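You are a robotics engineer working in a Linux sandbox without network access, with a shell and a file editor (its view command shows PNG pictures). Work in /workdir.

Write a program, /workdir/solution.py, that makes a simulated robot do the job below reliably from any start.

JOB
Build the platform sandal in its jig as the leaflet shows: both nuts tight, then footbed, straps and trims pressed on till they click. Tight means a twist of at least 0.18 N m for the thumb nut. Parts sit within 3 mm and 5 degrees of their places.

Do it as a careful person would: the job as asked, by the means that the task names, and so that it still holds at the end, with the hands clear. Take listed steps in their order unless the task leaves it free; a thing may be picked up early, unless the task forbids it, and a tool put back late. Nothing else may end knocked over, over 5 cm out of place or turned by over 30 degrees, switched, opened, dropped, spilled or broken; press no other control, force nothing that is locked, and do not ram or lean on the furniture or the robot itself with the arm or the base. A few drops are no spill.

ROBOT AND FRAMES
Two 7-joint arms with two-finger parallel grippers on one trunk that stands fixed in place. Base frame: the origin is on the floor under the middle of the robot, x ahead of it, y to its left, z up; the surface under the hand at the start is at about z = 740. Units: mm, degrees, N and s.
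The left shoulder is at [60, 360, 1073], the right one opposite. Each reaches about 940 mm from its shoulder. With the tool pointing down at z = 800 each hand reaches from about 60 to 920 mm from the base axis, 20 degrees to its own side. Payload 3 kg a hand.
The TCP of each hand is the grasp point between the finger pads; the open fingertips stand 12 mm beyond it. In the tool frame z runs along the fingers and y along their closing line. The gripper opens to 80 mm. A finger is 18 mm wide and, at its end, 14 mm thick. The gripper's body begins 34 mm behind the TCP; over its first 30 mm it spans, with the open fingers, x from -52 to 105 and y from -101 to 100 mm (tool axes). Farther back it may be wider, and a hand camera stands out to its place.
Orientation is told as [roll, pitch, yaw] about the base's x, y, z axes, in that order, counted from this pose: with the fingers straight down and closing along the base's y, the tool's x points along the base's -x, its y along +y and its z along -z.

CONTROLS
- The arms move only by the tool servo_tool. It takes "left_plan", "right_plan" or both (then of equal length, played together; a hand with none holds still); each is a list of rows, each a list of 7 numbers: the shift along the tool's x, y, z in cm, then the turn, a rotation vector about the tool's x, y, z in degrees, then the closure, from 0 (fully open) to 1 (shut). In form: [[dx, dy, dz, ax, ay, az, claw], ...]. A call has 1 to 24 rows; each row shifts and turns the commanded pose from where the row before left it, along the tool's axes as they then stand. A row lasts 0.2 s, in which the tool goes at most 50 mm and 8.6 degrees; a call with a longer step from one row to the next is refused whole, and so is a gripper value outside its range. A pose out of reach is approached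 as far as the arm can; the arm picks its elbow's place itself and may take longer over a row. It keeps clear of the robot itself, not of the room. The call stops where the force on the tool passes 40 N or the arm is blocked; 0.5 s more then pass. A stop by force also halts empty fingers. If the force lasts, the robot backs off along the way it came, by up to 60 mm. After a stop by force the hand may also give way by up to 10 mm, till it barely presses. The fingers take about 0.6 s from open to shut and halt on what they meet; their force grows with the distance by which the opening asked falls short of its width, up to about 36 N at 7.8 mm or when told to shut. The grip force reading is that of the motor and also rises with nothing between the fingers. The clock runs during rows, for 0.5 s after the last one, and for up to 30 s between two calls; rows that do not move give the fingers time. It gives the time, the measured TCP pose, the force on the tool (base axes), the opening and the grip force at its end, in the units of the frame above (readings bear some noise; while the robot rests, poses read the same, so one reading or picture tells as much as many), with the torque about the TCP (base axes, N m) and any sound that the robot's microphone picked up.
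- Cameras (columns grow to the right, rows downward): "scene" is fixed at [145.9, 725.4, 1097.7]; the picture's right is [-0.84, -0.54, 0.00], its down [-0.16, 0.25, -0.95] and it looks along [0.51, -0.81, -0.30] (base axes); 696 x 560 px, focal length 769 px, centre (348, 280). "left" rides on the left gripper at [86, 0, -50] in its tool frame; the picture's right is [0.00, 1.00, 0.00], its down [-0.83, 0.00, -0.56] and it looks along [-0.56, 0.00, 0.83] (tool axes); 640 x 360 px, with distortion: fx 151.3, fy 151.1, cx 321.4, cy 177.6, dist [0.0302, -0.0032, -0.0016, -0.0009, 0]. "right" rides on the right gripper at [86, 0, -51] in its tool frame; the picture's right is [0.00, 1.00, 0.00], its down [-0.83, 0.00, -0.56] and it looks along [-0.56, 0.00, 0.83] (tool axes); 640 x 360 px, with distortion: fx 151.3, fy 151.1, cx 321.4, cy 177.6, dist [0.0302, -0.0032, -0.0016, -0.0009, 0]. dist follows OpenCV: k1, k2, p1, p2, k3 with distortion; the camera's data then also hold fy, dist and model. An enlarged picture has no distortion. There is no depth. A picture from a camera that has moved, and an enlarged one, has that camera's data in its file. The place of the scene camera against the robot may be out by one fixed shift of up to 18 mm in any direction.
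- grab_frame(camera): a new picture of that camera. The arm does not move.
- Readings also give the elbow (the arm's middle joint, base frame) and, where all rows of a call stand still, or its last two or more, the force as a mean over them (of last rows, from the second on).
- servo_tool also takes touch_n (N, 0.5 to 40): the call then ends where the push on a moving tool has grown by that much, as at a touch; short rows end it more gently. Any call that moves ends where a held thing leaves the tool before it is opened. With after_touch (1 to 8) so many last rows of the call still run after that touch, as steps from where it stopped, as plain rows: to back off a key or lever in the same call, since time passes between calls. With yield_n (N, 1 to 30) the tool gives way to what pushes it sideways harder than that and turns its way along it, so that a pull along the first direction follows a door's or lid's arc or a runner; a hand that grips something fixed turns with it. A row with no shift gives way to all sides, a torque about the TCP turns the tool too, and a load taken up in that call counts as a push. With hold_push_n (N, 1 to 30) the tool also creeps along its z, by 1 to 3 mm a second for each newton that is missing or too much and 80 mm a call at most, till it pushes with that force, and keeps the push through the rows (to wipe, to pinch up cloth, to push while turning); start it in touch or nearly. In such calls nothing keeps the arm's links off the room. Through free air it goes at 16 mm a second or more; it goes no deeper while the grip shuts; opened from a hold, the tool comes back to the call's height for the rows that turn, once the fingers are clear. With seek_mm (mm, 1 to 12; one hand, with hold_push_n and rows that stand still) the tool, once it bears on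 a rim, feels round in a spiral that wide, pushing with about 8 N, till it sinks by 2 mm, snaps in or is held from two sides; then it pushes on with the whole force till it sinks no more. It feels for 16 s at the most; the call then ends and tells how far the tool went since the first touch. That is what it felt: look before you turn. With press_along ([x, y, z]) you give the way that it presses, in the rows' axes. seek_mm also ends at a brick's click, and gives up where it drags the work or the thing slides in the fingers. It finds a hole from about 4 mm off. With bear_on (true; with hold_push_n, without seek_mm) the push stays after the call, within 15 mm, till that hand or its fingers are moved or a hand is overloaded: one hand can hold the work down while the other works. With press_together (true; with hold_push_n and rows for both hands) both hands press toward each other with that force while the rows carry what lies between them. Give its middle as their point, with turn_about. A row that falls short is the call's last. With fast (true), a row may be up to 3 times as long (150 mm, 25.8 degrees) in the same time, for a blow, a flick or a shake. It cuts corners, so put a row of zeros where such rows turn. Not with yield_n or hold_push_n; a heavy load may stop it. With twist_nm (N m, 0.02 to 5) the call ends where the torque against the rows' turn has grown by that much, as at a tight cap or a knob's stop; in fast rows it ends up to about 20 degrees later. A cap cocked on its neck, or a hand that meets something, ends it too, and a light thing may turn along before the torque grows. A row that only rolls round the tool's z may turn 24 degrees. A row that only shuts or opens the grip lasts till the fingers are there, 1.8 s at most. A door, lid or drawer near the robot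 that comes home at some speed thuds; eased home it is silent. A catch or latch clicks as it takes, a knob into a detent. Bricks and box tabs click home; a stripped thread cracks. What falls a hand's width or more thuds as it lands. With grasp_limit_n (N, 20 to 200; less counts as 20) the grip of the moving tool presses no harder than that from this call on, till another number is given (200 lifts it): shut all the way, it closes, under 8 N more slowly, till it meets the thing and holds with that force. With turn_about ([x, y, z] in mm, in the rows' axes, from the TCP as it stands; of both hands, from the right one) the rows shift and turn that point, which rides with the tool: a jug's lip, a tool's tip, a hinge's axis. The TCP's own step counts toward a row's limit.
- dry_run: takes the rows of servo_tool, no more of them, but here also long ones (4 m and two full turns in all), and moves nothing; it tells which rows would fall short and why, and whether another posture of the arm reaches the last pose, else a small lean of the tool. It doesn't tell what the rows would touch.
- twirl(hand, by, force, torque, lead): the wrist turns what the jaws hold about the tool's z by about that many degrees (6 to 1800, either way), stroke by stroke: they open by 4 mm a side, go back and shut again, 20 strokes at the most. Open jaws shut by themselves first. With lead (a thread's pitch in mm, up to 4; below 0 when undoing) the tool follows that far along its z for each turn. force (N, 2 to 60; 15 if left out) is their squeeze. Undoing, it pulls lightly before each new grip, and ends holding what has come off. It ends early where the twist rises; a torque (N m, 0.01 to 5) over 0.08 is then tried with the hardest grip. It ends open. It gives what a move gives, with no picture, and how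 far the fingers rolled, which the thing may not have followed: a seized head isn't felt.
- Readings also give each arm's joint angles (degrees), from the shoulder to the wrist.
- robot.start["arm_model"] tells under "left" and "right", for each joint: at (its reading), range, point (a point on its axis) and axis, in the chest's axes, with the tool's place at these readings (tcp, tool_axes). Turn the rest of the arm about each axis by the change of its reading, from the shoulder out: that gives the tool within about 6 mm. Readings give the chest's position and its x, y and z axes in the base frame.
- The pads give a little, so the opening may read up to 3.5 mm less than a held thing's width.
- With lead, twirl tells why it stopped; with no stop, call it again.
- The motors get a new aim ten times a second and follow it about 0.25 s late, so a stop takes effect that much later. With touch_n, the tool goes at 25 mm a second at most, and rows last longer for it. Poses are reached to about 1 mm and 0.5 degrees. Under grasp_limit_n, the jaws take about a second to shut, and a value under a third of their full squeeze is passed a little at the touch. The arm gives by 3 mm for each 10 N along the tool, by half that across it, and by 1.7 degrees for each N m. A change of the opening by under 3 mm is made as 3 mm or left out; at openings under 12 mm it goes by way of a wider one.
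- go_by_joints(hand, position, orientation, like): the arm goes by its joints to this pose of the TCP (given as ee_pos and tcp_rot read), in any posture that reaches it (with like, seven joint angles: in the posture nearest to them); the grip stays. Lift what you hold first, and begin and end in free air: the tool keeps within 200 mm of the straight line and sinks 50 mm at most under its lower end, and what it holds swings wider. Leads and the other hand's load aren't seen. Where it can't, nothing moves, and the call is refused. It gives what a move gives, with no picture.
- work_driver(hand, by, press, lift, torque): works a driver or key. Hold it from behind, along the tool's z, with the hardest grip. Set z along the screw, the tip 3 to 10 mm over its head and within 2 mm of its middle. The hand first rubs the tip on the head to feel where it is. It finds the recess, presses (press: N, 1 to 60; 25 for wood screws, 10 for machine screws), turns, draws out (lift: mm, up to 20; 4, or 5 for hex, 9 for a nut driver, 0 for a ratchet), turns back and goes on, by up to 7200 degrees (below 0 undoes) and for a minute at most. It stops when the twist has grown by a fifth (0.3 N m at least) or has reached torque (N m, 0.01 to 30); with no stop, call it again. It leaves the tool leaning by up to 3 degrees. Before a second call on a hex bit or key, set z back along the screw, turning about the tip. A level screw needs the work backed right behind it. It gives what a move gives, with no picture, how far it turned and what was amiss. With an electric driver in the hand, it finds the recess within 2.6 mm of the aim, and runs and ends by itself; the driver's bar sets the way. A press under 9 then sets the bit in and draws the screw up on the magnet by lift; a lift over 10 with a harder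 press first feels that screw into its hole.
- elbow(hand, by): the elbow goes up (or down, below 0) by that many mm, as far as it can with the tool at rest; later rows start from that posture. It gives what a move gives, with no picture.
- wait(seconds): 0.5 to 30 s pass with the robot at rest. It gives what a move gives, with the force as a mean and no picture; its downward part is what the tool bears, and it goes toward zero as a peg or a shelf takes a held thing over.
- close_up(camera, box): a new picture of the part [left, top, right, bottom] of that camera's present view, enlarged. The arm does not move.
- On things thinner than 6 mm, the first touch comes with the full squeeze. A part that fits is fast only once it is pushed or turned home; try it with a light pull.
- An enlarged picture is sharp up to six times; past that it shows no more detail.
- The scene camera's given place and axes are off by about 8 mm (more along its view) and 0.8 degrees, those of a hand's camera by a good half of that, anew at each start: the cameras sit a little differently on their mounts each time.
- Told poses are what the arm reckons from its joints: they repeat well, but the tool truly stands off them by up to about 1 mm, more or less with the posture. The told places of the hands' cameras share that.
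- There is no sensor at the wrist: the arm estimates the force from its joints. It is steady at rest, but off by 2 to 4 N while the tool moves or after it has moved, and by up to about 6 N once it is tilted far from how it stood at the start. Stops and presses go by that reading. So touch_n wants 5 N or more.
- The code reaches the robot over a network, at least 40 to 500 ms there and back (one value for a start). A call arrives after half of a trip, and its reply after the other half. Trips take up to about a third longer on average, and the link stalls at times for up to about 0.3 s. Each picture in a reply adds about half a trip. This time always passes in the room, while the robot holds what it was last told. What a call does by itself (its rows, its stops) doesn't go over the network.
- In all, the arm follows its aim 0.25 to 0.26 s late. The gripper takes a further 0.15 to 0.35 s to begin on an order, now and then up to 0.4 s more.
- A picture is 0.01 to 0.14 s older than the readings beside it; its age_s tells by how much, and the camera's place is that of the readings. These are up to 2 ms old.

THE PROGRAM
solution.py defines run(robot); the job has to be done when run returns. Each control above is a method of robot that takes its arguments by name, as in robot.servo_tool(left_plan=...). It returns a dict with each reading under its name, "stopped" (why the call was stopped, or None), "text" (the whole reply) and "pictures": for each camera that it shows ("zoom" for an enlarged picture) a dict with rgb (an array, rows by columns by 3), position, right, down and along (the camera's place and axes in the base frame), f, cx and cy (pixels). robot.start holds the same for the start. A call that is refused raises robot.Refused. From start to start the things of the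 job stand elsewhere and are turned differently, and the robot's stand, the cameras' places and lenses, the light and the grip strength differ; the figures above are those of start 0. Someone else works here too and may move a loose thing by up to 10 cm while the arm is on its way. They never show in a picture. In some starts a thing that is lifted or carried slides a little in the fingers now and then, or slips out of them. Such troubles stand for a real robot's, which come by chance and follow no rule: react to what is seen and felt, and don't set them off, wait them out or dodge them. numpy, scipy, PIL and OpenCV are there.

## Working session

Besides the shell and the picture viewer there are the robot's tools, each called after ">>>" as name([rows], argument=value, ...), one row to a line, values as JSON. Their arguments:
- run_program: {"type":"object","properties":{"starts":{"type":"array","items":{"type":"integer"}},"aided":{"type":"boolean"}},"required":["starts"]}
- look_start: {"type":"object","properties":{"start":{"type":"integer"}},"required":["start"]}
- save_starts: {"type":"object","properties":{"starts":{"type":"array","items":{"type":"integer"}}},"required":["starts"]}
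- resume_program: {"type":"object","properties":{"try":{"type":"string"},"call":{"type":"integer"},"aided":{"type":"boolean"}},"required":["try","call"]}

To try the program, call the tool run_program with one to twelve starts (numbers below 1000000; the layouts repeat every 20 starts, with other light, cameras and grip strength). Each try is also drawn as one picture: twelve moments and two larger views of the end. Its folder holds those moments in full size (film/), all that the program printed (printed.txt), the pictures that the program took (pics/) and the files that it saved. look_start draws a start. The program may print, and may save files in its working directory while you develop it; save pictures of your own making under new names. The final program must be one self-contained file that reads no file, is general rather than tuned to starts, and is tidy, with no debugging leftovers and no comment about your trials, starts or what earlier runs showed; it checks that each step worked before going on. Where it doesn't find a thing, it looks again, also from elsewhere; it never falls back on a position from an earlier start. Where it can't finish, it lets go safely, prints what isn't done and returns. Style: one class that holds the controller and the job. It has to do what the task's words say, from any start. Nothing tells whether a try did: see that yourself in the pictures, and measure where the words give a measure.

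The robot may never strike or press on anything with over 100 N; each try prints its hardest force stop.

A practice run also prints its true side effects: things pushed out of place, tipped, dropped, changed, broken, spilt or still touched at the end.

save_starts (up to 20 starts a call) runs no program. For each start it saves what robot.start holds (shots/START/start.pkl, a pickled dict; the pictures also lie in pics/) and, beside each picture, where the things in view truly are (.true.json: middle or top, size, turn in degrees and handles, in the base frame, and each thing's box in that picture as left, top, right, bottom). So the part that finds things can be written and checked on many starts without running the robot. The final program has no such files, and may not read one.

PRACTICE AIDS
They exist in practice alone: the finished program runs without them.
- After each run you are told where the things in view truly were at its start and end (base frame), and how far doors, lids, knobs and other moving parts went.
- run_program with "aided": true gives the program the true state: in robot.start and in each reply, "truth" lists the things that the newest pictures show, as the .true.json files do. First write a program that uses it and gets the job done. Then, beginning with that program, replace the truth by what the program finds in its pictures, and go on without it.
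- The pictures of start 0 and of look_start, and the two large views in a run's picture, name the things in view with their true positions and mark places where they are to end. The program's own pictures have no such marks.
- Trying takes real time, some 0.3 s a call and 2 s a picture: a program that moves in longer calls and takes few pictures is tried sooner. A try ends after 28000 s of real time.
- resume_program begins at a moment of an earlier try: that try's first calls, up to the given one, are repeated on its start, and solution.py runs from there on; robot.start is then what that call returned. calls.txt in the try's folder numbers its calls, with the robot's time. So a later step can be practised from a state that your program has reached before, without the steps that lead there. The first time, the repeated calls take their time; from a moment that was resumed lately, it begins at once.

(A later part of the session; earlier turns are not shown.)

```bash
cd /workdir; cat src/g_job.py
```

```text
    # ---- Handling parts ----

    def reach_for(self, part, plan):
        """Brings the open hand to the part, looking on the way; gives up if the part lies elsewhere."""
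        hand, goal = plan.hand, part.pose @ plan.grip.pose
        self.claw[hand] = 1 - plan.grip.gap / 80
        for distance, go in ((100, self.travel), (45, self.move)):
            go(hand, backed(goal, distance))
            self.inspect(hand, part)
            shift, angle = apart(goal, part.pose @ plan.grip.pose)
            if shift > 7 or angle > 12:
                self.move(hand, backed(goal, 100))
                return False
            goal = part.pose @ plan.grip.pose
        if self.feel(hand, goal, 10) and apart(self.aim[hand], goal)[0] > 3:
            self.move(hand, backed(self.aim[hand], 80))
            raise Trouble(f"the hand met something on its way to the {part.kind}")
        return True

    def take(self, part, plan):
        """Shuts the fingers on the part and lifts it."""
        hand, width = plan.hand, plan.grip.width
        self.set_gap(hand, 0)
        if not 0.75 * width - 4 < self.gap(hand) < width + 4:
            self.let_go(hand, plan.grip.gap)
            raise Trouble(f"the fingers missed the {part.kind}")
        self.parts = [other for other in self.parts if other is not part]
        self.load[hand] = SimpleNamespace(kind=part.kind, pose=inverse(plan.grip.pose), gap=plan.grip.gap,
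                                          width=self.gap(hand), source=self.aim[hand])
        self.move(hand, raised(self.aim[hand], 30), stride=15)
        self.check_load(hand)

    def holding(self, hand):
        return self.load[hand] and self.gap(hand) > self.load[hand].width / 2 - 0.5

    def check_load(self, hand):
        """Sees how the part sits between the fingers."""
        load = self.load[hand]
        view = self.shoot(hand, self.cloud(load.kind, self.pose(hand) @ load.pose), margin=12)
        if not self.holding(hand):
            raise Trouble(f"the {load.kind} has slipped out of the fingers")

        def tried(x=0, z=0, pitch=0):
            guess = view.tool @ frame((x, 0, z), (0, pitch, 0)) @ load.pose
            return self.fit([view], load.kind, guess, (3, 1, 3, 2, 6, 2), about=view.tool)

        pose, quality = tried()
        if quality < 0.45:
            others = itertools.starmap(tried, itertools.product((-6, 0, 6), (0, 6), (-12, 0, 12)))
            pose, quality = max(others, key=lambda other: other[1])
        if quality < 0.3:
            raise Trouble(f"the {load.kind} is not in the fingers as it should be")
        load.pose = inverse(view.tool) @ pose

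    def let_go(self, hand, gap):
        self.set_gap(hand, gap)
        self.load[hand] = None
        self.move(hand, backed(self.aim[hand], 100), stride=25)

    def set_down(self, hand, goal):
        """Lays the held part on the board, with the tool at the goal or where the part touches."""
        load = self.load[hand]
        self.travel(hand, raised(goal, 40))
        self.feel(hand, raised(goal, -1), 6)
        self.let_go(hand, load.gap)

    def drag(self, part, plan):
        """Draws a sole over the board with the fingertips that rest on it."""
        hand, way = plan.hand, plan.seat[:3, 3] - part.pose[:3, 3]
        self.feel(hand, raised(self.aim[hand], -5), 5)
        start = self.aim[hand]
        self.push(hand, self.between(hand, start, frame(way) @ start, stride=5), 6)
        part.pose = frame(0.85 * (self.aim[hand] - start)[:3, 3] * (1, 1, 0)) @ part.pose
        self.move(hand, raised(self.aim[hand], 100))
        self.inspect(hand, part)

    def shift(self, part):
        """Moves a part to where it is easier to take; tells whether there was a way to try."""
        if plan := self.first_sound(part, self.plans_aside(part)):
            if self.reach_for(part, plan):
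                self.take(part, plan)
                self.set_down(plan.hand, plan.seat @ plan.grip.pose)
                self.parts.append(SimpleNamespace(kind=part.kind, pose=plan.seat))
        elif part.kind in SOLES and (plan := self.first_sound(part, self.drag_plans(part))):
            if self.reach_for(part, plan):
                self.drag(part, plan)
        return bool(plan)

    def fetch(self, kind):
        """Gets a part into a hand so that it can go on its seat, first moving it or its neighbours if need be."""
        for _ in range(8):
            parts = sorted((part for part in self.parts if part.kind == kind),
                           key=lambda part: apart(part.pose, self.sandal)[0])
            if not parts:
                raise Trouble(f"no {kind} was found")
            for part in parts:
                if plan := self.first_sound(part, self.direct_plans(part, part.pose)):
                    if self.reach_for(part, plan):
                        self.take(part, plan)
                        return plan
                    break
            else:
                if not any(self.shift(part) for part in itertools.chain(parts, self.blockers(parts[0]))):
                    break
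        raise Trouble(f"no hand can take the {kind} where it lies")

    def clear_round(self):
        """Moves the parts away that the growing sandal would hem in."""
        for part in [part for part in self.parts if part.kind not in (*SOLES, STEPS[self.done].kind)]:
            its_turn = max(index for index, step in enumerate(STEPS) if step.kind == part.kind)
            grips = [grip for grip in self.grips[part.kind] if grip.final or part.kind in STRAPS]
            holds = self.holds(part.pose, grips, np.vstack([self.room, *self.sandal_solids(its_turn)]))
            if not any(hold.cost < 5 for hold in holds):
                self.shift(part)

    # ---- Fitting parts to the sandal ----

    def sight(self, hand, kind, pose, spread=(2, 2, 1.5, 0.3, 0.3, 1.5)):
        """Fits a part that is on the sandal, near the given pose, to a new picture."""
        view = self.shoot(hand, self.cloud(kind, pose))
        if load := self.load[hand]:
            self.blank(view, [self.cloud(load.kind, view.tool @ load.pose)])
        return self.fit([view], kind, pose, spread)

    def sight_seat(self, hand, step, seat):
        """Where a seat is, by a look at the part that bears it."""
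        bearer = [other for other in STEPS[:self.done] if other.kind in SOLES or other.x == step.x][-1]
        expected = self.seat(bearer)
        pose, quality = self.sight(hand, bearer.kind, expected, *(() if bearer.kind in SOLES else ((2, 2, 1, 2, 2, 2),)))
        if quality < 0.4:
            return seat
        seen = pose @ inverse(expected) @ seat
        return frame(seen[:3, 3], [0, 0, heading(seen[:3, 0])])

    def enter(self, hand, step, goal):
        """Gets the held part, which bears on something, into its guide; tells whether it went in."""
        def sunk():
            return self.clicked or self.pose(hand)[2, 3] - goal[2, 3] < step.rise - 3.5

        if step.fixing == "click" and not sunk():
            self.push(hand, [self.aim[hand]] * 8, 10)
            self.note("   nudge", self.pose(hand)[:3, 3] - goal[:3, 3], self.state.get("heard"))
        return sunk() or self.seek(hand) or sunk()

    def lower(self, hand, step, seat):
        """Lowers the held part onto what guides it to its seat, and on till it bears."""
        load = self.load[hand]
        for _ in range(4):
            if step.kind not in SOLES:
                self.travel(hand, raised(seat @ inverse(load.pose), 100))
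                seat = self.sight_seat(hand, step, seat)
            self.travel(hand, raised(seat @ inverse(load.pose), step.rise + 15))
            self.check_load(hand)
            goal = seat @ inverse(load.pose)
            if self.clearance(raised(goal, 3), load.width + 4, self.obstacles()) < 0.5:
                raise Trouble(f"the {step.kind} has slid too far in the fingers")
            self.move(hand, raised(goal, step.rise + 10), raised(goal, step.rise + 4), stride=6)
            self.feel(hand, raised(goal, max(step.rise - 12, -2)), 6, stride=4)
            entered = self.enter(hand, step, goal)
            self.note("   lower", entered, self.pose(hand)[:3, 3] - goal[:3, 3], (self.state["stopped"] or "")[30:90])
            if entered and step.fixing == "stack":
                self.feel(hand, raised(self.aim[hand], goal[2, 3] - 2 - self.aim[hand][2, 3]), 20, stride=4)
                entered = self.pose(hand)[2, 3] - goal[2, 3] < 2.5
            if entered:
                return
            self.move(hand, raised(goal, step.rise + 15), stride=15)
        raise Trouble(f"the {step.kind} would not go onto its seat")

    def press(self, hand):
        """Presses down, harder and harder, till there is a click or the fingers slide."""
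        start = self.pose(hand)[2, 3]
        for force in (12, 20, 26, 30, 30):
            if not self.clicked and self.pose(hand)[2, 3] > start - 8:
                self.push(hand, [self.aim[hand]] * 8, force)
                self.note("   press", force, self.pose(hand)[2, 3] - start, self.state[f"{hand}_ft_force"], self.state.get("heard"))
        if not self.clicked and self.pose(hand)[2, 3] > start - 8:
            self.play(hand, [raised(self.aim[hand], -1), *[raised(self.aim[hand], -2)] * 8])
        self.ease(hand)

    def sound_hold(self, pose, grips, failing):
        """A plan that brings a hand to one of these grips on a part that stays where it is."""
        cloud = self.obstacles()
        plan = self.first_sound(SimpleNamespace(pose=pose), self.plans(self.holds(pose, grips, cloud), [pose], cloud))
        if not plan:
            raise Trouble(failing)
        return plan

    def press_on(self, step, pose):
        """Presses a part that sits at this pose down onto its seat with shut fingers."""
        top = (-30 if step.kind in SOLES else 0, 0, self.shapes[step.kind].box[1, 2] + TIP + 4)
        grips = [grip(top, turn([0, 0, yaw])[0], -UP, 0) for yaw in range(0, 360, 30)]
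        seat = self.seat(step)
        plan = self.sound_hold(seat, grips, f"no hand can press on the {step.kind}")
        hand, tool = plan.hand, seat @ plan.grip.pose
        self.claw[hand] = 1.0
        self.travel(hand, raised(tool, 30 + pose[2, 3] - seat[2, 3]))
        self.feel(hand, raised(tool, -8), 6 if step.fixing == "click" else 15)
        if step.fixing == "click":
            self.press(hand)
        self.move(hand, raised(tool, 100))
        return hand

    def screw_down(self, hand):
        """Runs the nut between the fingers down its stud and tightens it."""
        self.load[hand] = None
        for _ in range(7):
            stopped = self.call("twirl", hand=hand, by=1800, force=15, torque=0.25, lead=PITCH)["stopped"] or ""
            self.aim[hand], self.claw[hand] = self.pose(hand), 1 - self.gap(hand) / 80
            self.note("   twirl", stopped, self.pose(hand)[:3, 3])
            if "nothing" in stopped:
                raise Trouble("the nut came off its stud")
            if "twist" in stopped and self.tighten(hand):
                return
        raise Trouble("the nut did not get tight")

    def tighten(self, hand):
        """Turns the nut with the hardest grip, at most till the fingers slip over a corner; tells whether it is tight."""
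        point = self.aim[hand][:3, 3]
        self.move(hand, frame(point, self.attitude(hand, point, self.bearing(hand, point) - 45 * SIDES[hand])))
        gap, rest, twists = self.gap(hand), self.state[f"{hand}_ft_torque"][2], [0.0]
        self.set_gap(hand, 0)
        while len(twists) < 20 and twists[-1] < 0.4 and not twists[-1] < max(twists) > TIGHT:
            self.play(hand, [self.aim[hand] @ frame(rotation=(0, 0, 4))])
            twists.append(self.state[f"{hand}_ft_torque"][2] - rest)
        self.note("   twists", np.round(twists, 2).tolist())
        self.set_gap(hand, gap)
        return max(twists) > TIGHT

    def look_at_seat(self, hand, step, turned=0):
        yaw = self.spelled(hand, self.aim[hand])[5] + turned
        self.look_from(hand, placed(self.seat(step), self.shapes[step.kind].middle), 190,
                       [(yaw + more, lean) for more in (0, 40, -40, 80, -80, 130, -130) for lean in (0, 15, 30)])

    def sits(self, hand, step):
        """Looks whether a part is on its seat, and how the sandal now lies in its jig."""
        middle = frame(self.shapes[step.kind].middle)
        sole = [other for other in STEPS[:self.done + 1] if other.kind in SOLES][-1]
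        for turned in (0, 50):
            self.look_at_seat(hand, step, turned)
            pose, quality = self.sight(hand, sole.kind, self.seat(sole), (3, 3, 3, 2, 2, 3))
            if quality > 0.6 and apart(pose, self.seat(sole))[0] < 5 and slant(pose) < 3:
                self.sandal = frame([*pose[:2, 3], self.level()], [0, 0, heading(pose[:3, 0])])
            if sole is not step:
                pose, quality = self.sight(hand, step.kind, self.seat(step), (3, 3, 3, 2, 2, 8))
            if quality > 0.45 and apart(pose @ middle, self.seat(step) @ middle)[0] < 4 and slant(pose) < 5:
                return True
        return False

    def finish(self, hand, step):
        """Checks a part that has been put on, after pressing it home if it has not clicked yet."""
        if step.fixing == "click" and not self.clicked and (part := self.perched(hand, step)):
            hand = self.press_on(step, part.pose)
        if step.fixing == "click" and not self.clicked:
            raise Trouble(f"the {step.kind} did not click home")
        if not self.sits(hand, step):
            raise Trouble(f"the {step.kind} does not sit as it should")

    def carry_out(self, step):
        if self.done >= 3:
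            self.clear_round()
        plan = self.fetch(step.kind)
        hand = self.fitter = plan.hand
        self.clicked = False
        self.lower(hand, step, plan.seat)
        if step.fixing == "screw":
            self.screw_down(hand)
        elif step.fixing == "click":
            self.press(hand)
        self.let_go(hand, plan.grip.gap)
        self.finish(hand, step)

    # ---- After a mishap ----

    def free_hands(self):
        """Lays back what a hand still holds, and lifts empty fingers clear."""
        for hand in SIDES:
            if self.holding(hand):
                self.move(hand, raised(self.aim[hand], 50), stride=15)
                self.set_down(hand, self.load[hand].source)
            elif self.aim[hand][2, 3] < self.level() + 200:
                self.let_go(hand, min(self.gap(hand) + 10, 80))
            self.load[hand] = None
            self.set_gap(hand, 80)

    def perched(self, hand, step):
        """Looks for the step's part on its guide, above its seat or on it; gives it if it is there."""
        self.look_at_seat(hand, step)
        seat, seen = self.seat(step), []
        for height in np.linspace(0, step.rise, int(step.rise / 6) + 2):
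            pose, quality = self.sight(hand, step.kind, raised(seat, height), (3, 3, 4, 4, 4, 8))
            x, y, z = pose[:3, 3] - seat[:3, 3]
            if quality > 0.5 and np.hypot(x, y) < 4 and -4 < z < step.rise + 4 and slant(pose) < 10:
                seen.append(SimpleNamespace(kind=step.kind, pose=pose, quality=quality))
        return max(seen, key=lambda part: part.quality, default=None)

    def take_up(self, step):
        """Finishes the step if its part has been left on its guide; tells whether it had."""
        hand = self.fitter
        part = hand and self.perched(hand, step)
        if not part:
            return False
        if step.fixing == "screw":
            part.pose = raised(self.seat(step), max(part.pose[2, 3] - self.seat(step)[2, 3], 0) + 1)
            grips = [grip for grip in self.grips[step.kind] if grip.final]
            plan = self.sound_hold(part.pose, grips, f"no hand can reach the {step.kind}")
            hand, tool = plan.hand, part.pose @ plan.grip.pose
            self.claw[hand] = 1 - plan.grip.gap / 80
            self.travel(hand, raised(tool, 40))
            self.feel(hand, tool, 8)
            self.set_gap(hand, 0)
            self.seek(hand)
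            self.screw_down(hand)
            self.let_go(hand, plan.grip.gap)
        elif step.fixing == "stack":
            hand = self.press_on(step, part.pose)
        self.finish(hand, step)
        return True

    def build(self):
        """Takes the steps in their order, with several tries at each."""
        troubles = 0
        while self.done < len(STEPS) and troubles < TRIES:
            try:
                self.attempt(STEPS[self.done], again=troubles > 0)
                self.done, self.fitter, troubles = self.done + 1, None, 0
            except (Trouble, self.robot.Refused) as trouble:
                print(f"Step {self.done + 1}: {trouble}.")
                troubles += 1
        self.withdraw()

    def attempt(self, step, again):
        if again:
            self.free_hands()
            if self.take_up(step):
                return
        if not len(self.room):
            self.find_jig()
        if again or not self.surveys:
            self.survey()
        self.carry_out(step)

    def withdraw(self):
        """Takes the hands clear and tells what is not done."""
        try:
            if self.done < len(STEPS):
                self.free_hands()
            for hand in SIDES:
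                self.park(hand)
        except (Trouble, self.robot.Refused) as trouble:
            print(f"The hands are not parked: {trouble}.")
        missing = ", ".join(step.kind for step in STEPS[self.done:])
        print(f"Not fitted: {missing}." if missing else "The sandal is built.")
```

```bash
cd /workdir; cat src/c_vision.py src/d_find.py src/e_scan.py
```

```text
    # ---- Looking ----

    def viewpoint(self, hand, point, distance, rotation):
        """The tool pose from which the camera sees the point well clear of the fingers."""
        ray = turn([0, -22, 0]) @ UP
        return frame(point - rotation @ (self.lens[hand][:3, 3] + distance * ray), rotation)

    def shoot(self, hand, points, margin=10.0):
        """An enlarged picture that shows these points with a margin (mm) round them."""
        optics = self.optics[hand]
        local = placed(inverse(self.pose(hand) @ self.lens[hand]), points)
        depth = np.maximum(local[:, 2:], 10.0)
        flat = np.clip(local[:, :2] / depth, -2, 2)
        radial = 1 + np.polyval([optics["dist"][1], optics["dist"][0], 0], (flat ** 2).sum(axis=1))
        pixels = (optics["cx"], optics["cy"]) + optics["f"] * flat * radial[:, None]
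        spare = optics["f"] * margin / depth
        low, high = (pixels - spare).min(axis=0), (pixels + spare).max(axis=0)
        size = np.array(optics["rgb"].shape[1::-1])
        finest = max(optics["f"] / (3 * np.median(depth)), 1 / 6)      # three pixels to a mm will do
        half = size / 2 * min(max(*((high - low) / size), finest), 1)
        middle = np.clip((low + high) / 2, half, size - half)
        box = np.round(np.r_[middle - half, middle + half]).astype(int).tolist()
        picture = self.call("close_up", camera=hand, box=box)["pictures"]["zoom"]
        view = SimpleNamespace(hand=hand, tool=self.pose(hand), f=picture["f"], rgb=np.array(picture["rgb"]),
                               centre=np.array([picture["cx"], picture["cy"]]), blurs={})
        view.free = np.pad(np.ones(np.subtract(view.rgb.shape[:2], 8), np.uint8), 4)
        own = [*hand_boxes(self.gap(hand))[:4], ((-32, -101, -36), (32, 101, -34))]
        self.blank(view, [placed(view.tool, corners(box)) for box in own])
        colours = np.log(view.rgb[::4, ::4][view.free[::4, ::4] > 0] + 12.0)
        colours = colours[colours.sum(axis=1) > np.percentile(colours.sum(axis=1), 30)]
        tint = np.ptp(colours, axis=1)
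        view.grey = np.median(colours[tint <= np.percentile(tint, 25)], axis=0)
        return view

    def blank(self, view, solids):
        """Leaves what these solids hide out of the view."""
        view.free &= 1 - cv2.dilate(self.cover(view, solids), np.ones((7, 7), np.uint8))

    def camera(self, view, lens=None):
        """The true pose of the camera that took the view."""
        return view.tool @ (self.lens[view.hand] if lens is None else lens)

    def project(self, view, points, camera=None):
        local = placed(inverse(self.camera(view) if camera is None else camera), points)
        return view.centre + view.f * local[..., :2] / np.maximum(local[..., 2:], 5.0)

    @staticmethod
    def sample(image, pixels):
        pixels = pixels.astype(np.float32)
        if pixels.ndim == 2:
            return SandalBuilder.sample(image, pixels[:, None])[:, 0]
        return cv2.remap(image, pixels[..., 0], pixels[..., 1], cv2.INTER_LINEAR)

    @staticmethod
    def blurred(view, sigma):
        if sigma not in view.blurs:
            view.blurs[sigma] = cv2.GaussianBlur(view.rgb.astype(np.float32), (0, 0), sigma)
        return view.blurs[sigma]

    def cover(self, view, solids):
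        """A mask of the pixels on which convex solids (given by their corners) fall."""
        mask = np.zeros(view.rgb.shape[:2], np.uint8)
        for solid in solids:
            pixels = np.clip(self.project(view, solid), -3000, 3000)
            cv2.fillConvexPoly(mask, cv2.convexHull(np.round(pixels * 8).astype(np.int32)), 1, shift=3)
        return mask

    def shown_edges(self, view, model, pose):
        """The edge samples that should show: their indices, pixels and outward normals."""
        eye = placed(inverse(pose), self.camera(view)[:3, 3]) - model.point
        one, two = ((face * eye).sum(axis=1) > 0 for face in (model.one, model.two))
        index = np.flatnonzero((one ^ two) | (model.crease & one))
        point = model.point[index]
        pixels, ahead, outside = (self.project(view, placed(pose, point + 0.1 * step)) for step in
                                  (0, model.tangent[index], model.one[index] + model.two[index]))
        normals = unit(ahead - pixels)[:, ::-1] * (1, -1)
        walls = self.project(view, placed(pose, point + 0.1 * model.two[index]))
        outside = np.where(model.crease[index, None], walls, outside)
        normals *= np.where(((outside - pixels) * normals).sum(axis=1) < 0, -1, 1)[:, None]
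        keep = self.sample(view.free, pixels) > 0
        if model.skin is not None:
            body = self.cover(view, placed(pose, model.skin))
            keep &= model.crease[index] | (self.sample(body, pixels + 3 * normals) == 0)
        return index[keep], pixels[keep], normals[keep]

    # ---- Fitting a part's edges to pictures ----

    def match(self, view, model, pose, reach):
        """For each shown edge sample, the likeliest edge of the picture within `reach` pixels."""
        index, pixels, normals = self.shown_edges(view, model, pose)
        if len(index) < 10:
            return None
        fine = reach <= 3
        step = reach / 8
        offsets = np.arange(-11, 12) * step
        image = self.blurred(view, 0.8 if fine else 1.5 if reach < 16 else 3.0)
        line = self.sample(image, pixels[:, None] + offsets[:, None] * normals[:, None])
        if fine:
            strength = np.linalg.norm(line[:, 1:-5] - line[:, 5:-1], axis=2) / (line.mean(axis=(1, 2))[:, None] + 30)
        else:
            line = np.log(line + 12)
            drop = sum(line[:, 3 - k:20 - k] - line[:, 3 + k:20 + k] for k in (1, 2, 3)) / 3
            cue = model.cue[index]
            signed = np.einsum("nsc,nc->ns", drop, cue)
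            contrast = np.linalg.norm(drop, axis=2) * 0.4
            strength = np.where(cue.any(axis=1)[:, None], np.maximum(signed, 0) + 0.15 * contrast, contrast)
        best = np.argmax(strength * np.exp(-0.5 * (offsets[3:-3] / reach) ** 2), axis=1)
        rows, inner = np.arange(len(best)), np.clip(best, 1, 15)
        before, peak, after = (strength[rows, inner + k] for k in (-1, 0, 1))
        shift = np.clip(0.5 * (before - after) / np.minimum(before - 2 * peak + after, -1e-6), -1, 1)
        weight = peak ** 2 / (peak ** 2 + (0.04 if fine else 0.08) ** 2) * (best == inner)
        offset = (inner - 8 + shift) * step
        return SimpleNamespace(view=view, index=index, points=model.point[index], normals=normals,
                               found=pixels + offset[:, None] * normals, offset=offset, weight=weight)

    def misfit(self, match, pose, lens=None):
        pixels = self.project(match.view, placed(pose, match.points), self.camera(match.view, lens))
        return ((pixels - match.found) * match.normals).sum(axis=1)

    @staticmethod
    def solve(misfits, weights, start, spread, scale, rounds=3):
        """Robust least squares; `spread` is how far each unknown is expected to be from zero."""
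        x = np.array(start, float)
        for _ in range(rounds):
            error = misfits(x)
            slopes = np.column_stack([(misfits(x + step) - error) / 0.01 for step in 0.01 * np.eye(len(x))])
            weight = weights / (1 + (error / scale) ** 2) ** 2 / (3 * scale) ** 2
            x -= np.linalg.solve(slopes.T @ (slopes * weight[:, None]) + np.diag(spread ** -2.0),
                                 slopes.T @ (weight * error) + x / spread ** 2)
        return x

    def fit(self, views, kind, guess, spread, about=None, reaches=(12, 8, 5, 3, 2)):
        """Refines a pose; gives it with the share of its edges that the pictures confirm.

        `spread` is the doubt in the guess: shifts and turns along the axes of the frame `about`.
        """
        model = self.shapes[kind]
        if about is None:
            about = frame(placed(guess, model.middle))
        local = inverse(about) @ guess

        def posed(x):
            return about @ frame(x[:3], x[3:]) @ local

        x = np.zeros(6)
        for reach in (*reaches, None):
            matches = [self.match(view, model, posed(x), reach or 3) for view in views]
            matches = [match for match in matches if match]
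            if not matches:
                return guess, 0.0
            weights = np.concatenate([match.weight for match in matches])
            if reach:
                x = self.solve(lambda y: np.concatenate([self.misfit(m, posed(y)) for m in matches]),
                               weights, x, np.array(spread, float), reach / 2, rounds=2)
        offsets = np.concatenate([match.offset for match in matches])
        return posed(x), float(np.mean(weights * np.exp(-(offsets / 1.5) ** 2)))


    # ---- Finding the jig ----

    def find_outsole(self):
        """Looks for the outsole from over the table, and from elsewhere if it isn't there."""
        for (x, y), hand in itertools.product(((600, 180), (750, 100), (450, 350)), SIDES):
            point = np.array([x, y * SIDES[hand], TABLE])
            self.look_from(hand, point, 380, [(-178 * SIDES[hand], lean) for lean in (22, 30, 38)])
            view = self.shoot(hand, point + corners([(-230, -350, 0), (230, 350, 0)]), margin=0)
            for _, guess in self.guesses([view], "outsole", x + np.array([-220, 220]), point[1] + np.array([-400, 400]), 2):
                pose, quality = self.fit([view], "outsole", guess, (10, 10, 10, 1, 1, 5))
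                if quality > 0.5:
                    return frame([*pose[:2, 3], self.level()], [0, 0, heading(pose[:3, 0])])
        raise Trouble("the outsole was not found")

    def find_jig(self):
        """Finds the outsole in its jig, checks both cameras on it and maps what stands round it."""
        self.board = self.sandal = self.find_outsole()
        seen = {hand: self.calibrate(hand, self.board) for hand in SIDES}
        mean = np.mean(list(seen.values()), axis=0)
        self.board = self.sandal = frame(mean[:3, 3], [0, 0, heading(mean[:3, 0])])
        for hand in SIDES:
            self.bias[hand] = mean[:3, 3] - seen[hand][:3, 3]
            self.aim[hand] = frame(self.bias[hand]) @ self.aim[hand]
        rim = oblong(*BOARD_X, *BOARD_Y)
        solids = [at_height(spaced(np.vstack([rim, rim[:1]]), 4), -2)]
        for (x0, y0, low), (x1, y1, high) in FIXTURES:
            walls = spaced(oblong(x0, x1, y0, y1)[[0, 1, 2, 3, 0]], 6)
            solids += [at_height(walls, z) for z in np.arange(high, low, -12)]
            solids.append(at_height(grid((x0, x1), (y0, y1), 16).reshape(-1, 2), high))
        slope = spaced(np.array(LEAFLET)[:, 1:], 6)
        solids += [np.insert(slope, 0, x, axis=1) for x in np.linspace(LEAFLET[0][0], LEAFLET[1][0], 60)]
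        self.room = placed(self.board, np.vstack(solids))

    def calibrate(self, hand, outsole):
        """Finds how the hand's camera sits on its mount, from views all round the outsole."""
        model, told = self.shapes["outsole"], self.lens[hand]
        spread = np.array([6, 6, 6, 0.5, 0.5, 0.5, 20, 20, 10, 0.2, 0.2, 3])
        x, views = np.zeros(12), []

        def unpack(y):
            return outsole @ frame(y[6:9], y[9:]), told @ frame(y[:3], y[3:6])

        def adjust(matches, scales):
            weights = np.concatenate([match.weight for match in matches])
            for scale in scales:
                x[:] = self.solve(lambda y: np.concatenate([self.misfit(m, *unpack(y)) for m in matches]),
                                  weights, x, spread, scale)
            self.lens[hand] = unpack(x)[1]

        matches = []
        for yaw, lean, sway, distance in CALIBRATION_VIEWS:
            guess = unpack(x)[0]
            point = guess[:3, 3]
            yaw = self.bearing(hand, point) - SIDES[hand] * yaw
            try:
                self.look_from(hand, point, distance, [(yaw, lean + more, sway) for more in (0, 8, 16)])
            except Trouble:
                continue
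            view = self.shoot(hand, placed(guess, model.cloud), margin=20 if len(views) < 3 else 10)
            seen, quality = self.fit([view], "outsole", guess, (12, 12, 12, 1, 1, 3), reaches=(24, 16, 10, 6, 3, 2))
            if quality > 0.3:
                views.append(view)
                matches.append(self.match(view, model, seen, 3))
                adjust(matches, (30, 8, 2))
        if len(views) < 4:
            raise Trouble(f"the {hand} camera could not be checked on the outsole")
        for reach in (3, 2):
            adjust([self.match(view, model, unpack(x)[0], reach) for view in views], (1,))
        return unpack(x)[0]

    # ---- Finding parts ----

    def overhead(self, views, spots, height):
        """The views as from above, at a height over the spots: log colours, not a number where unseen."""
        pictures = []
        for view in views:
            pixels = self.project(view, spots + height * UP)
            colours = np.log(self.sample(self.blurred(view, 0.8), pixels) + 12) - view.grey
            pictures.append(np.where(self.sample(view.free, pixels)[..., None] > 0, colours, np.nan))
        return np.array(pictures, np.float32)

    @staticmethod
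    def scan(maps, spots, marks, layers, yaws):
        """Slides and turns a template's marks over the maps; gives the best scores with their poses."""
        cell = spots[1, 0, 0] - spots[0, 0, 0]
        pad = int(np.linalg.norm(marks, axis=1).max() / cell) + 2
        rows, columns = maps.shape[1:]
        maps = np.pad(maps.astype(np.float32), ((0, 0), (pad, pad), (pad, pad)))
        best, best_yaw = np.zeros((2, rows, columns))
        for yaw in yaws:
            score = np.zeros((rows, columns), np.float32)
            offsets = np.round(marks @ turn([0, 0, yaw])[:2, :2].T / cell).astype(int) + pad
            for layer, (i, j) in zip(layers(yaw), offsets):
                score += maps[layer, i:i + rows, j:j + columns]
            best_yaw[score > best] = yaw
            best = np.maximum(best, score)
        return best / len(marks), best_yaw

    @staticmethod
    def peaks(score, yaws, spots, count):
        width = int(20 / (spots[1, 0, 0] - spots[0, 0, 0]))
        tops = np.argwhere((score == ndimage.maximum_filter(score, width)) & (score > 0.25))
        tops = sorted(map(tuple, tops), key=lambda top: -score[top])[:count]
        return [(score[top], frame(spots[top], [0, 0, yaws[top]])) for top in tops]

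    def flat_guesses(self, views, kind, spots, count):
        """Likely poses of a flat part, by the edges along its outline and the colour in its middle."""
        model, cell = self.shapes[kind], spots[1, 0, 0] - spots[0, 0, 0]
        pictures = self.overhead(views, spots, model.face)
        slopes = [(np.roll(pictures, -1, axis) - np.roll(pictures, 1, axis)) for axis in (1, 2)]
        along = [np.linalg.norm(np.cos(a) * slopes[0] + np.sin(a) * slopes[1], axis=-1)
                 for a in np.radians(np.arange(0, 180, 22.5))]
        maps = []
        for k in range(8):
            edge = np.maximum(along[k] - along[k - 4], 0)
            edge = np.nansum(edge / (edge + 0.15), axis=0) / np.maximum(np.isfinite(edge).sum(axis=0), 1)
            maps.append((edge + ndimage.maximum_filter(edge, 3)) / 2)
        line = spaced(np.vstack([model.outline, model.outline[:1]]), max(model.size / 16, 2))
        marks, across = (line[1:] + line[:-1]) / 2, heading(np.diff(line, axis=0).T) + 90
        score, yaws = self.scan(np.array(maps), spots, marks, lambda yaw: np.round((across + yaw) / 22.5).astype(int) % 8,
                                np.arange(0, model.period, min(15, 150 * cell / model.size)))
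        colour = np.ma.median(np.ma.masked_invalid(pictures), axis=0).filled(0)
        colour = cv2.GaussianBlur(colour, (0, 0), model.size / 6 / cell)
        for cue, low, high in COLOURS[kind]:
            score *= np.clip((colour @ cue - low) / (high - low), 0, 1)
        return self.peaks(score, yaws, spots, count)

    def strap_guesses(self, views, kind, spots, count):
        """Likely poses of a strap, by what is red in all views at each of several heights."""
        model, step = self.shapes[kind], 8.0
        red = np.array([np.fmin.reduce(self.overhead(views, spots, z) @ RED) for z in np.arange(4, 90, step)])
        red = np.clip((np.nan_to_num(red) - 0.3) / 0.3, 0, 1)
        maps = np.concatenate([(red + ndimage.maximum_filter(red, (1, 3, 3))) / 2, 1 - red])
        line, normal = model.line[::3], model.normal[::3]
        band = np.vstack([line + (w, 0, 0) for w in (-8, 0, 8)])
        beside = np.vstack([line + 9 * normal, line - 9 * normal, line[[0, -1]] - 15 * UP])
        guesses = []
        for tilt, period in STRAP_RESTS:
            rest = self.resting(kind, turn(tilt))
            marks = placed(rest, np.vstack([band, beside]))
            layers = np.clip(marks[:, 2] // step, 0, len(red) - 1).astype(int)
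            layers[len(band):] += len(red)
            score, yaws = self.scan(maps, spots, marks[:, :2], lambda _: layers, np.arange(0, period, 8))
            guesses += [(top, pose @ rest) for top, pose in self.peaks(score, yaws, spots, count) if top > 0.5]
        return guesses

    def guesses(self, views, kind, x, y, count):
        """The best guesses, with their scores, at poses of such a part in the ranges x and y."""
        small = kind not in SOLES and kind not in STRAPS
        border = np.array([-1, 1]) * (np.abs(self.shapes[kind].box - self.shapes[kind].middle).max() + 15)
        spots = grid(x + border, y + border, 1.25 if small else 2.5)
        spots = at_height(spots, self.ground(spots, 0 if small else 35))
        found = (self.strap_guesses if kind in STRAPS else self.flat_guesses)(views, kind, spots, count)
        return sorted(found, key=lambda guess: -guess[0])

    def resting(self, kind, rotation):
        """The pose in which a part, so turned, rests on the origin."""
        model = self.shapes[kind]
        return frame(-np.r_[(rotation @ model.middle)[:2], (model.cloud @ rotation[2]).min()], rotation)

    def middle(self, part):
        return placed(part.pose, self.shapes[part.kind].middle)

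    def settle(self, views, kind, guess):
        """A loose part as the views show it near the guess: at rest, unless it clearly leans on something."""
        pose, quality = self.fit(views, kind, guess, (4, 4, 0.4, 0.1, 0.1, 8))
        leaning, better = self.fit(views, kind, guess, (4, 4, 3, 8, 8, 8))
        if better > quality + 0.12:
            pose, quality = leaning, better - 0.12
        return SimpleNamespace(kind=kind, pose=pose, quality=quality)

    def in_sight(self, view, points):
        return self.sample(view.free, self.project(view, points)).mean()

    def sightings(self, hand, views, kinds, x, y):
        """Scans the views for parts of these kinds, and checks each small guess in a closer picture."""
        found, doubts = [], [[] for _ in views]
        for kind in dict.fromkeys(kinds):
            count = kinds.count(kind) + 2
            for _, guess in self.guesses(views, kind, x, y, count)[:count + (kind in STRAPS)]:
                if kind in SOLES:
                    found.append(self.settle(views, kind, guess))
                else:
                    ranks = [apart(view.tool, guess)[0] - 500 * self.in_sight(view, self.cloud(kind, guess)) for view in views]
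                    doubts[np.argmin(ranks)].append((kind, guess))
        for view, guesses in reversed(list(zip(views, doubts))):
            closer = []
            for kind, guess in guesses:
                cloud = self.cloud(kind, guess)
                close = next((close for close in closer if self.in_sight(close, cloud) == 1), None)
                if close is None:
                    if not closer:
                        self.travel(hand, view.tool)
                    close = self.shoot(hand, cloud, margin=35)
                    closer.append(close)
                others = [other for other in views if other is not view and kind in STRAPS]
                found.append(self.settle([close, *others], kind, guess))
        return found

    def survey(self):
        """Looks the board over with each hand for the parts that are still to be fitted."""
        kinds = [step.kind for step in STEPS[self.done:]]
        spots = SURVEY_SPOTS[self.surveys % len(SURVEY_SPOTS)]
        self.surveys += 1
        found = []
        for hand in SIDES:
            outward = np.sign(self.board[1, 0]) * SIDES[hand]
            views = []
            for x, y in spots:
                point = placed(self.board, (outward * x, y, 0))
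                self.look_from(hand, point, 330, [(-178 * SIDES[hand], lean) for lean in (22, 30, 10, 38, 0, -10, 46)])
                views.append(self.shoot(hand, point + corners([(-190, -250, 0), (200, 250, 0)]), margin=0))
                self.blank(views[-1], self.sandal_solids())
            ends = placed(self.board, [(-40 * outward, BOARD_Y[0] - 220, 0), (520 * outward, BOARD_Y[1] + 50, 0)])
            found += self.sightings(hand, views, kinds, *np.sort(ends, axis=0).T[:2])
        self.parts = []
        for part in sorted(found, key=lambda part: -part.quality):
            if self.convincing(part) and part.kind in kinds and not any(self.same_spot(part, p) for p in self.parts):
                self.parts.append(part)
                kinds.remove(part.kind)

    @staticmethod
    def convincing(part):
        return part.quality > (0.35 if part.kind in STRAPS else 0.45)

    def same_spot(self, a, b):
        """Whether two sightings claim the same piece of the picture."""
        if (a.kind in SOLES) != (b.kind in SOLES) or (a.kind in STRAPS) != (b.kind in STRAPS):
            return False
        ours, theirs = (self.cloud(part.kind, part.pose)[::3] for part in (a, b))
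        nearest = np.linalg.norm(ours[:, None] - theirs, axis=2).min(axis=1)
        return np.mean(nearest < 6) > 0.35

    def inspect(self, hand, part):
        """Brings a loose part's pose up to date from a close picture."""
        view = self.shoot(hand, self.cloud(part.kind, part.pose), margin=22)
        x, y = self.middle(part)[:2, None] + (-20, 20)
        guesses = [pose for _, pose in self.guesses([view], part.kind, x, y, 1)[:3]]
        kept, *others = (self.settle([view], part.kind, guess) for guess in [part.pose, *guesses])
        seen = max([kept, *(other for other in others if other.quality > kept.quality + 0.07)], key=lambda p: p.quality)
        if not self.convincing(seen):
            raise Trouble(f"the {part.kind} is not where it was")
        part.pose = seen.pose
```

```bash
cd /workdir/dev; for f in build.sh full.py wrap.py res.py sub.py off.py tr.py posture.py fake.py all20.sh; do echo "=== $f"; cat $f; done; ls ../runs | tail -15
```

```text
=== build.sh
#!/bin/bash
# build.sh [experiment.py]  -> solution.py with the dev wrapper
cd /workdir
cat src/a_shapes.py src/[b-z]_*.py dev/wrap.py $1 > solution.py && python -m py_compile solution.py && wc -l solution.py
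=== full.py

def run(robot):
    b = Dev(robot)
    try:
        b.build()
    finally:
        b.dump()
=== wrap.py


# ======== development wrapper (not part of the final program) ========
import sys, pickle, time, base64, zlib, traceback
np.set_printoptions(precision=1, suppress=True, linewidth=200)
class Dev(SandalBuilder):
    def __init__(s, robot):
        s.log = []; s.ncalls = 0; s.t0 = time.time(); s.truth = None; s.tag = ''
        if robot.start['clock'] < 1: super().__init__(robot)
    def call(s, control, **k):
        r = super().call(control, **k); s.ncalls += 1
        if 'truth' in r: s.truth = r['truth']
        if r.get('heard') or (r.get('stopped') and 'as much as was asked' not in r['stopped'] and 'sank' not in r['stopped'] and control != 'twirl'): s.note('   !', control, r.get('heard') or '', (r.get('stopped') or '')[:150])
        s.log.append(dict(n=s.ncalls, control=control, args=k, reply={a: b for a, b in r.items() if a not in ('pictures', 'truth', 'text')}, text=r.get('text') if control != 'close_up' and (r.get('stopped') or control != 'servo_tool') else None, aim={h: s.aim[h].copy() for h in SIDES}))
        return r
    def shoot(s, hand, points, *a, **k):
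        v = super().shoot(hand, points, *a, **k)
        tag = '/'.join(f.name for f in traceback.extract_stack()[:-1] if f.name not in ('run', '<module>', 'main'))[-60:]
        s.log.append(dict(n=s.ncalls, view=dict(hand=hand, tool=v.tool, f=v.f, centre=v.centre, png=cv2.imencode('.png', v.rgb)[1], free=cv2.imencode('.png', v.free)[1]), lens=s.lens[hand].copy(), tag=s.tag or tag, truth=s.truth, gap=s.gap(hand)))
        v.n = s.ncalls
        return v
    def fit(s, views, kind, guess, *a, **k):
        pose, q = super().fit(views, kind, guess, *a, **k)
        s.log.append(dict(n=s.ncalls, fit=kind, views=[v.n for v in views], guess=guess, pose=pose, q=q))
        return pose, q
    def snapshot(s):
        d = {k: v for k, v in s.__dict__.items() if k not in ('robot', 'state', 'shapes', 'log', 't0', 'grips', 'truth')}
        s.log.append(dict(n=s.ncalls, snapshot=pickle.dumps(d)))
    def dump(s):
        pickle.dump(s.log, open('log.pkl', 'wb')); print('calls', s.ncalls, 'clock', s.state['clock'], 'real', round(time.time() - s.t0), 'cpu', round(time.process_time()))
    def restore(s, robot, blob):
        s.__dict__.update(pickle.loads(zlib.decompress(base64.b64decode(blob))))
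        s.robot = robot; s.state = robot.start; s.shapes = kit_shapes()
        s.grips = {kind: (strap_grips if kind in STRAPS else flat_grips)(kind, model) for kind, model in s.shapes.items()}
    def note(s, *a):
        s.log.append(dict(n=s.ncalls, note=' '.join(map(str, a)), clock=s.state['clock']))
        open('notes.txt', 'a').write(f"{s.ncalls} t{s.state['clock']:.0f} " + ' '.join(map(str, a)) + '\n')
    def carry_out(s, step):
        s.snapshot(); super().carry_out(step)
    def survey(s, *a, **k):
        s.snapshot(); super().survey(*a, **k); s.note('survey', [(p.kind[:3], *np.round(s.middle(p)).astype(int).tolist(), round(p.quality, 2)) for p in s.parts])
    def attempt(s, step, again):
        s.snapshot(); s.note('STEP', s.done, step.kind, 'AGAIN' if again else '')
        try: super().attempt(step, again)
        except Exception as e:
            s.note('TROUBLE', [f.name for f in traceback.extract_tb(sys.exc_info()[2])][-4:], repr(e)); raise
    def take(s, part, plan):
        T = part.pose @ plan.grip.pose
        s.note('take', part.kind, plan.hand, 'w', plan.grip.width, s.spelled(plan.hand, T).round(), f'cost {plan.cost:.1f}'); super().take(part, plan)
    def check_load(s, hand):
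        old = s.load[hand].pose
        try: super().check_load(hand)
        finally:
            d = s.load[hand].pose @ inverse(old); s.note('  load', f"q{[e['q'] for e in s.log if 'fit' in e][-1]:.2f}", d[:3, 3], rotvec(d), 'gap', s.gap(hand))
    def inspect(s, hand, part):
        old = part.pose; k = len(s.log)
        try: return super().inspect(hand, part)
        finally: s.note('  inspect', [round(e['q'], 2) for e in s.log[k:] if 'fit' in e], part.pose[:3, 3] - old[:3, 3], rotvec(part.pose @ inverse(old)))
    def sight(s, hand, kind, pose, *a, **k):
        p, q = super().sight(hand, kind, pose, *a, **k); s.note('  sight', kind, f'q{q:.2f}', p[:3, 3] - pose[:3, 3], rotvec(p @ inverse(pose))); return p, q
    def feel(s, hand, goal, force, *a, **k):
        r = super().feel(hand, goal, force, *a, **k); s.note('  feel', force, r, s.pose(hand)[:3, 3] - goal[:3, 3], s.state[hand + '_ft_force'], s.state.get('heard')); return r
    def set_down(s, hand, seat):
        s.note('set_down', s.spelled(hand, seat).round()); super().set_down(hand, seat)
    def press_on(s, *a):
        s.note('PRESS_ON'); return super().press_on(*a)
    def drag(s, part, plan):
        s.note('drag', part.kind, plan.hand); super().drag(part, plan)
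=== res.py
"""res.py RUN CALL [code]: builds a solution.py that goes on from the snapshot at that call."""
import sys,pickle,zlib,base64,glob,os
run,n=sys.argv[1],int(sys.argv[2]);code=sys.argv[3] if len(sys.argv)>3 else 'b.build()'
d=sorted(glob.glob(f'/workdir/runs/*{run}'))[-1]
log=pickle.load(open(d+'/log.pkl','rb'))
snap=[e for e in log if 'snapshot' in e and e['n']<=n][-1]['snapshot'];print('snapshot at',pickle.loads(snap)['ncalls'])
code=code.replace('\n','\n        ')
open('/tmp/exp.py','w').write(f'''

def run(robot):
    b = Dev(robot); b.restore(robot, {base64.b64encode(zlib.compress(snap))!r})
    b.ncalls = {n}
    try:
        {code}
    finally:
        b.dump()
''')
os.system('bash /workdir/dev/build.sh /tmp/exp.py')
=== sub.py
def sub(p,a,b):
    p='/workdir/'+p;s=open(p).read(); assert s.count(a)==1,(p,s.count(a),a); open(p,'w').write(s.replace(a,b))
def between(p,a,b,new):
    p='/workdir/'+p;s=open(p).read(); assert s.count(a)==1,(p,s.count(a),a);i=s.index(a);j=s.index(b,i+1) if b else len(s); open(p,'w').write(s[:i]+new+s[j:])
=== off.py
import sys,pickle,glob,time,numpy as np,cv2
sys.path.append('/workdir')
from mont import mont
exec(''.join(open(f).read() for f in sorted(glob.glob('/workdir/src/[a-z]_*.py'))).replace('def run(','def run_('))
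np.set_printoptions(precision=1,suppress=True,linewidth=190)
def rundir(r):
    return r if '/' in str(r) else sorted(glob.glob(f'/workdir/runs/*{r}'))[-1]
def load(r):
    log=pickle.load(open(rundir(r)+'/log.pkl','rb'))
    V=[]
    for e in log:
        if 'view' in e:
            d=e['view'];V.append(SimpleNamespace(hand=d['hand'],tool=d['tool'],f=d['f'],centre=d['centre'],rgb=cv2.imdecode(d['png'],-1),free=cv2.imdecode(d['free'],-1),blurs={},tag=e['tag'],n=e['n'],truth=e['truth'],gap=e['gap'],lens=e['lens']))
    for view in V:
        colours = np.log(view.rgb[::4, ::4][view.free[::4, ::4] > 0] + 12.0)
        colours = colours[colours.sum(axis=1) > np.percentile(colours.sum(axis=1), 30)]
        tint = np.ptp(colours, axis=1)
        view.grey = np.median(colours[tint <= np.percentile(tint, 25)], axis=0)
    return log,V
def builder(log,n=None):
    b=SandalBuilder.__new__(SandalBuilder)
    snaps=[e for e in log if 'snapshot' in e and (n is None or e['n']<=n)] or [e for e in log if 'snapshot' in e][:1]
    b.__dict__.update(pickle.loads(snaps[-1]['snapshot']));b.shapes=kit_shapes();b.grips={kind: (strap_grips if kind in STRAPS else flat_grips)(kind, model) for kind, model in b.shapes.items()}
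    return b
def overlay(b,v,kind,pose,k=1,im=None,col=(0,255,0)):
    if im is None: im=cv2.resize(v.rgb,None,fx=k,fy=k,interpolation=cv2.INTER_CUBIC)
    _,px,_=b.shown_edges(v,b.shapes[kind] if isinstance(kind,str) else kind,pose)
    for p in px: cv2.circle(im,tuple(np.round(((p+.5)*k-.5)*4).astype(int)),2*k,col,-1,shift=2)
    return im
def zoom(b,v,kind,pose,pts=None,size=(426,400),fill=0.8,dots=True):
    b.lens[v.hand]=v.lens
    px=b.project(v,b.cloud(kind,pose) if pts is None else placed(pose,pts));c=(px.min(0)+px.max(0))/2;K=fill*min(size/np.ptp(px,axis=0))
    M=np.array([[K,0,size[0]/2-K*c[0]],[0,K,size[1]/2-K*c[1]]])
    im=cv2.warpAffine(v.rgb,M,size,flags=cv2.INTER_CUBIC)
    im=np.clip(im*(200/np.percentile(im,95)),0,255).astype(np.uint8)
    _,p,_=b.shown_edges(v,b.shapes[kind],pose)
    for q in p@M[:,:2].T+M[:,2] if dots else (): cv2.circle(im,tuple(np.round(q).astype(int)),1,(0,255,0),-1)
    return im
def sheet(ims,cols=3,name='/tmp/m.png'):
    ims=list(ims)+[ims[0]*0]*(-len(ims)%cols)
    cv2.imwrite(name,np.vstack([np.hstack(ims[i:i+cols]) for i in range(0,len(ims),cols)])[...,::-1])
def bestfits(log,V,kind):
    vs={v.n:v for v in V};seen={}
    for e in log:
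        if e.get('fit')==kind and len(e['views'])==1 and e['q']>=seen.get(e['views'][0],e)['q']: seen[e['views'][0]]=e
    return [(vs[n],e) for n,e in seen.items()]
=== tr.py
"""tr.py RUN [before]: the notes and the last call before each trouble"""
from off import *
for run in sys.argv[1].split(','):
    log=pickle.load(open(rundir(run)+'/log.pkl','rb'));k=int(sys.argv[2]) if len(sys.argv)>2 else 3;pat=sys.argv[3] if len(sys.argv)>3 else ''
    notes=[e for e in log if 'note' in e];print('==',run)
    b=builder(log)
    for i,e in enumerate(notes):
        if e['note'].startswith('TROUBLE') and pat in e['note']:
            for p in notes[max(0,i-k):i+1]: print(p['n'],p['note'][:230])
            if 'get through' in e['note']:
                h='left' if 'left arm' in e['note'] else 'right'
                for c in [c for c in log if 'control' in c and e['n']-1<=c['n']<=e['n']]:
                    r=c['reply']
                    if h+'_ee_pos' in r: print('    >',c['n'],c['control'],len(c['args'].get(h+'_plan',[])),'from',b.spelled(h,c['aim'][h]).round(),'at',r[h+'_ee_pos'],r[h+'_tcp_rot'],r[h+'_joint angles'],[l for l in (c['text'] or '').split('\n') if ':' not in l or 'short' in l])
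                    else: print('    >',c['n'],c['control'],str(r)[:200])
            print()
=== posture.py
from off import *
for d in sorted(glob.glob(f'/workdir/runs/{sys.argv[1]}*')):
    log=pickle.load(open(d+'/log.pkl','rb'));out=d[-8:]
    for h in SIDES:
        R=[(e['n'],e['reply']) for e in log if 'control' in e and h+'_elbow' in e['reply']]
        J=np.array([r[h+'_joint angles'] for n,r in R]);E=np.array([r[h+'_elbow'][2] for n,r in R]);N=[n for n,r in R]
        out+=f" | {h[0]} j1 {J[:,0].min():.0f}..{J[:,0].max():.0f} j2 {J[:,1].min():.0f} j3 {J[:,2].min():.0f}..{J[:,2].max():.0f} j7 {J[:,6].min():.0f}..{J[:,6].max():.0f} elb {E.min():.0f}"
        if len(sys.argv)>2 and h==sys.argv[2]:
            last=None
            for (n,r),j in zip(R,J):
                if last is None or abs(j[2]-last)>12: print(n,np.round(r[h+'_ee_pos']),np.round(r[h+'_tcp_rot']),j.round());last=j[2]
    print(out)
=== fake.py
"""A kinematic stand-in for the robot, to try the planner and the job's flow without pictures."""
from off import *
from lay import things
class Fake(SandalBuilder):
    def __init__(s,i,seed=0,o=None):
        st=pickle.load(open(f'/workdir/shots/{i}/start.pkl','rb'))
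        super().__init__(SimpleNamespace(start=st,Refused=KeyError));s.T=things(i);s.out=[];s.rng=np.random.default_rng(seed)
        c=[t for t in s.T if 'outsole' in t['name']][0]['centre'];s.d=np.zeros(2) if o is None else np.subtract(o,c[:2])
        s.J=frame([*(c[:2]+s.d),750],[0,0,-90]);s.w=80
    def pose(s,h): return s.aim[h] if hasattr(s,'aim') else super().pose(h)
    def gap(s,h): return s.w
    def play(s,h,poses,**k):
        s.rows(h,poses);s.aim[h]=poses[-1];s.clicked|='hold_push_n' in k
        m=max(s.strain(h,p) for p in poses)
        if m>1.05:
            import traceback
            w=max(poses,key=lambda p:s.strain(h,p))
            s.out.append(f'!strain{m:.2f}'+str([f.name for f in traceback.extract_stack()[-5:-2]])+str(s.spelled(h,w).round())+str(s.spelled(h,poses[-1]).round()))
    def can_follow(s,h,g): return True
    def find_outsole(s): return s.J
    def calibrate(s,h,o): return o
    def survey(s):
        s.parts=[]
        for t in s.T:
            n=t['name'];c=np.array(t['centre'],float);c[:2]+=s.d
            k=next((k for k in('toe strap','instep strap','nut','daisy','button','footbed','layer') if k in n),None)
            if not k: continue
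            if k=='layer': k='yellow layer' if abs(abs(c[1]-s.J[1,3])-180)<30 else 'blue layer'
            R=turn([0,0,t['yaw']])
            if k in STRAPS and t['tilt']>45: R=turn([0,0,t['yaw']+s.rng.choice([0,90,180,270])])@turn([0,90,0])
            p=frame([c[0],c[1],750 if k!='button' or c[2]>750 else 740])@s.resting(k,R)
            if k in STRAPS:
                over=s.cloud(k,p)[:,0].max()-(s.J[0,3]+250)
                if over>0:p=frame([-over,0,0])@p
            s.parts.append(SimpleNamespace(kind=k,pose=p))
        if s.surveys: raise SystemError
        s.surveys=1
    def inspect(s,h,p): pass
    def check_load(s,h): pass
    def sight(s,h,k,p,*a): return p,1
    def seek(s,h): return True
    def screw_down(s,*a): pass
    def note(s,*a): pass
    def take(s,part,plan):
        s.w=plan.grip.width;s.out.append(f"{plan.hand[0]}:{part.kind[:3]}"+('' if plan.grip.width>20 else 'W')+(f'/{slant(part.pose@plan.grip.pose):.0f}' if slant(part.pose@plan.grip.pose)>1 else '')+(f'({plan.cost:.0f})' if plan.cost>9 else ''));super().take(part,plan)
    def set_down(s,*a): s.out.append('>');super().set_down(*a)
    def drag(s,part,plan): s.out.append(f'drag/{slant(s.aim[plan.hand]):.0f}');super().drag(part,plan)
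if __name__=='__main__':
    import builtins;P=print
    for a in sys.argv[1:]:
        i,*o=map(int,a.split(','))
        f=Fake(i,o=o or None);t=time.time()
        builtins.print=lambda *x:None if 'built' in str(x[0]) else f.out.append('['+str(x[0])+']')
        try:f.build()
        except SystemError: pass
        finally:builtins.print=P
        print(a,f'{time.time()-t:.0f}s',' '.join(f.out))
=== all20.sh
(python fake.py 0 1 2 3 4 5 6 7 8 9 > /tmp/f1 2>&1 & python fake.py 10 11 12 13 14 15 16 17 18 19 >/tmp/f2 2>&1; wait; cat /tmp/f1 /tmp/f2 | cut -c1-400)
020_start0
020_start10
020_start2
021_start20
021_start21
021_start23
021_start24
021_start25
021_start26
021_start27
021_start28
021_start29
021_start30
021_start31
021_start35
```

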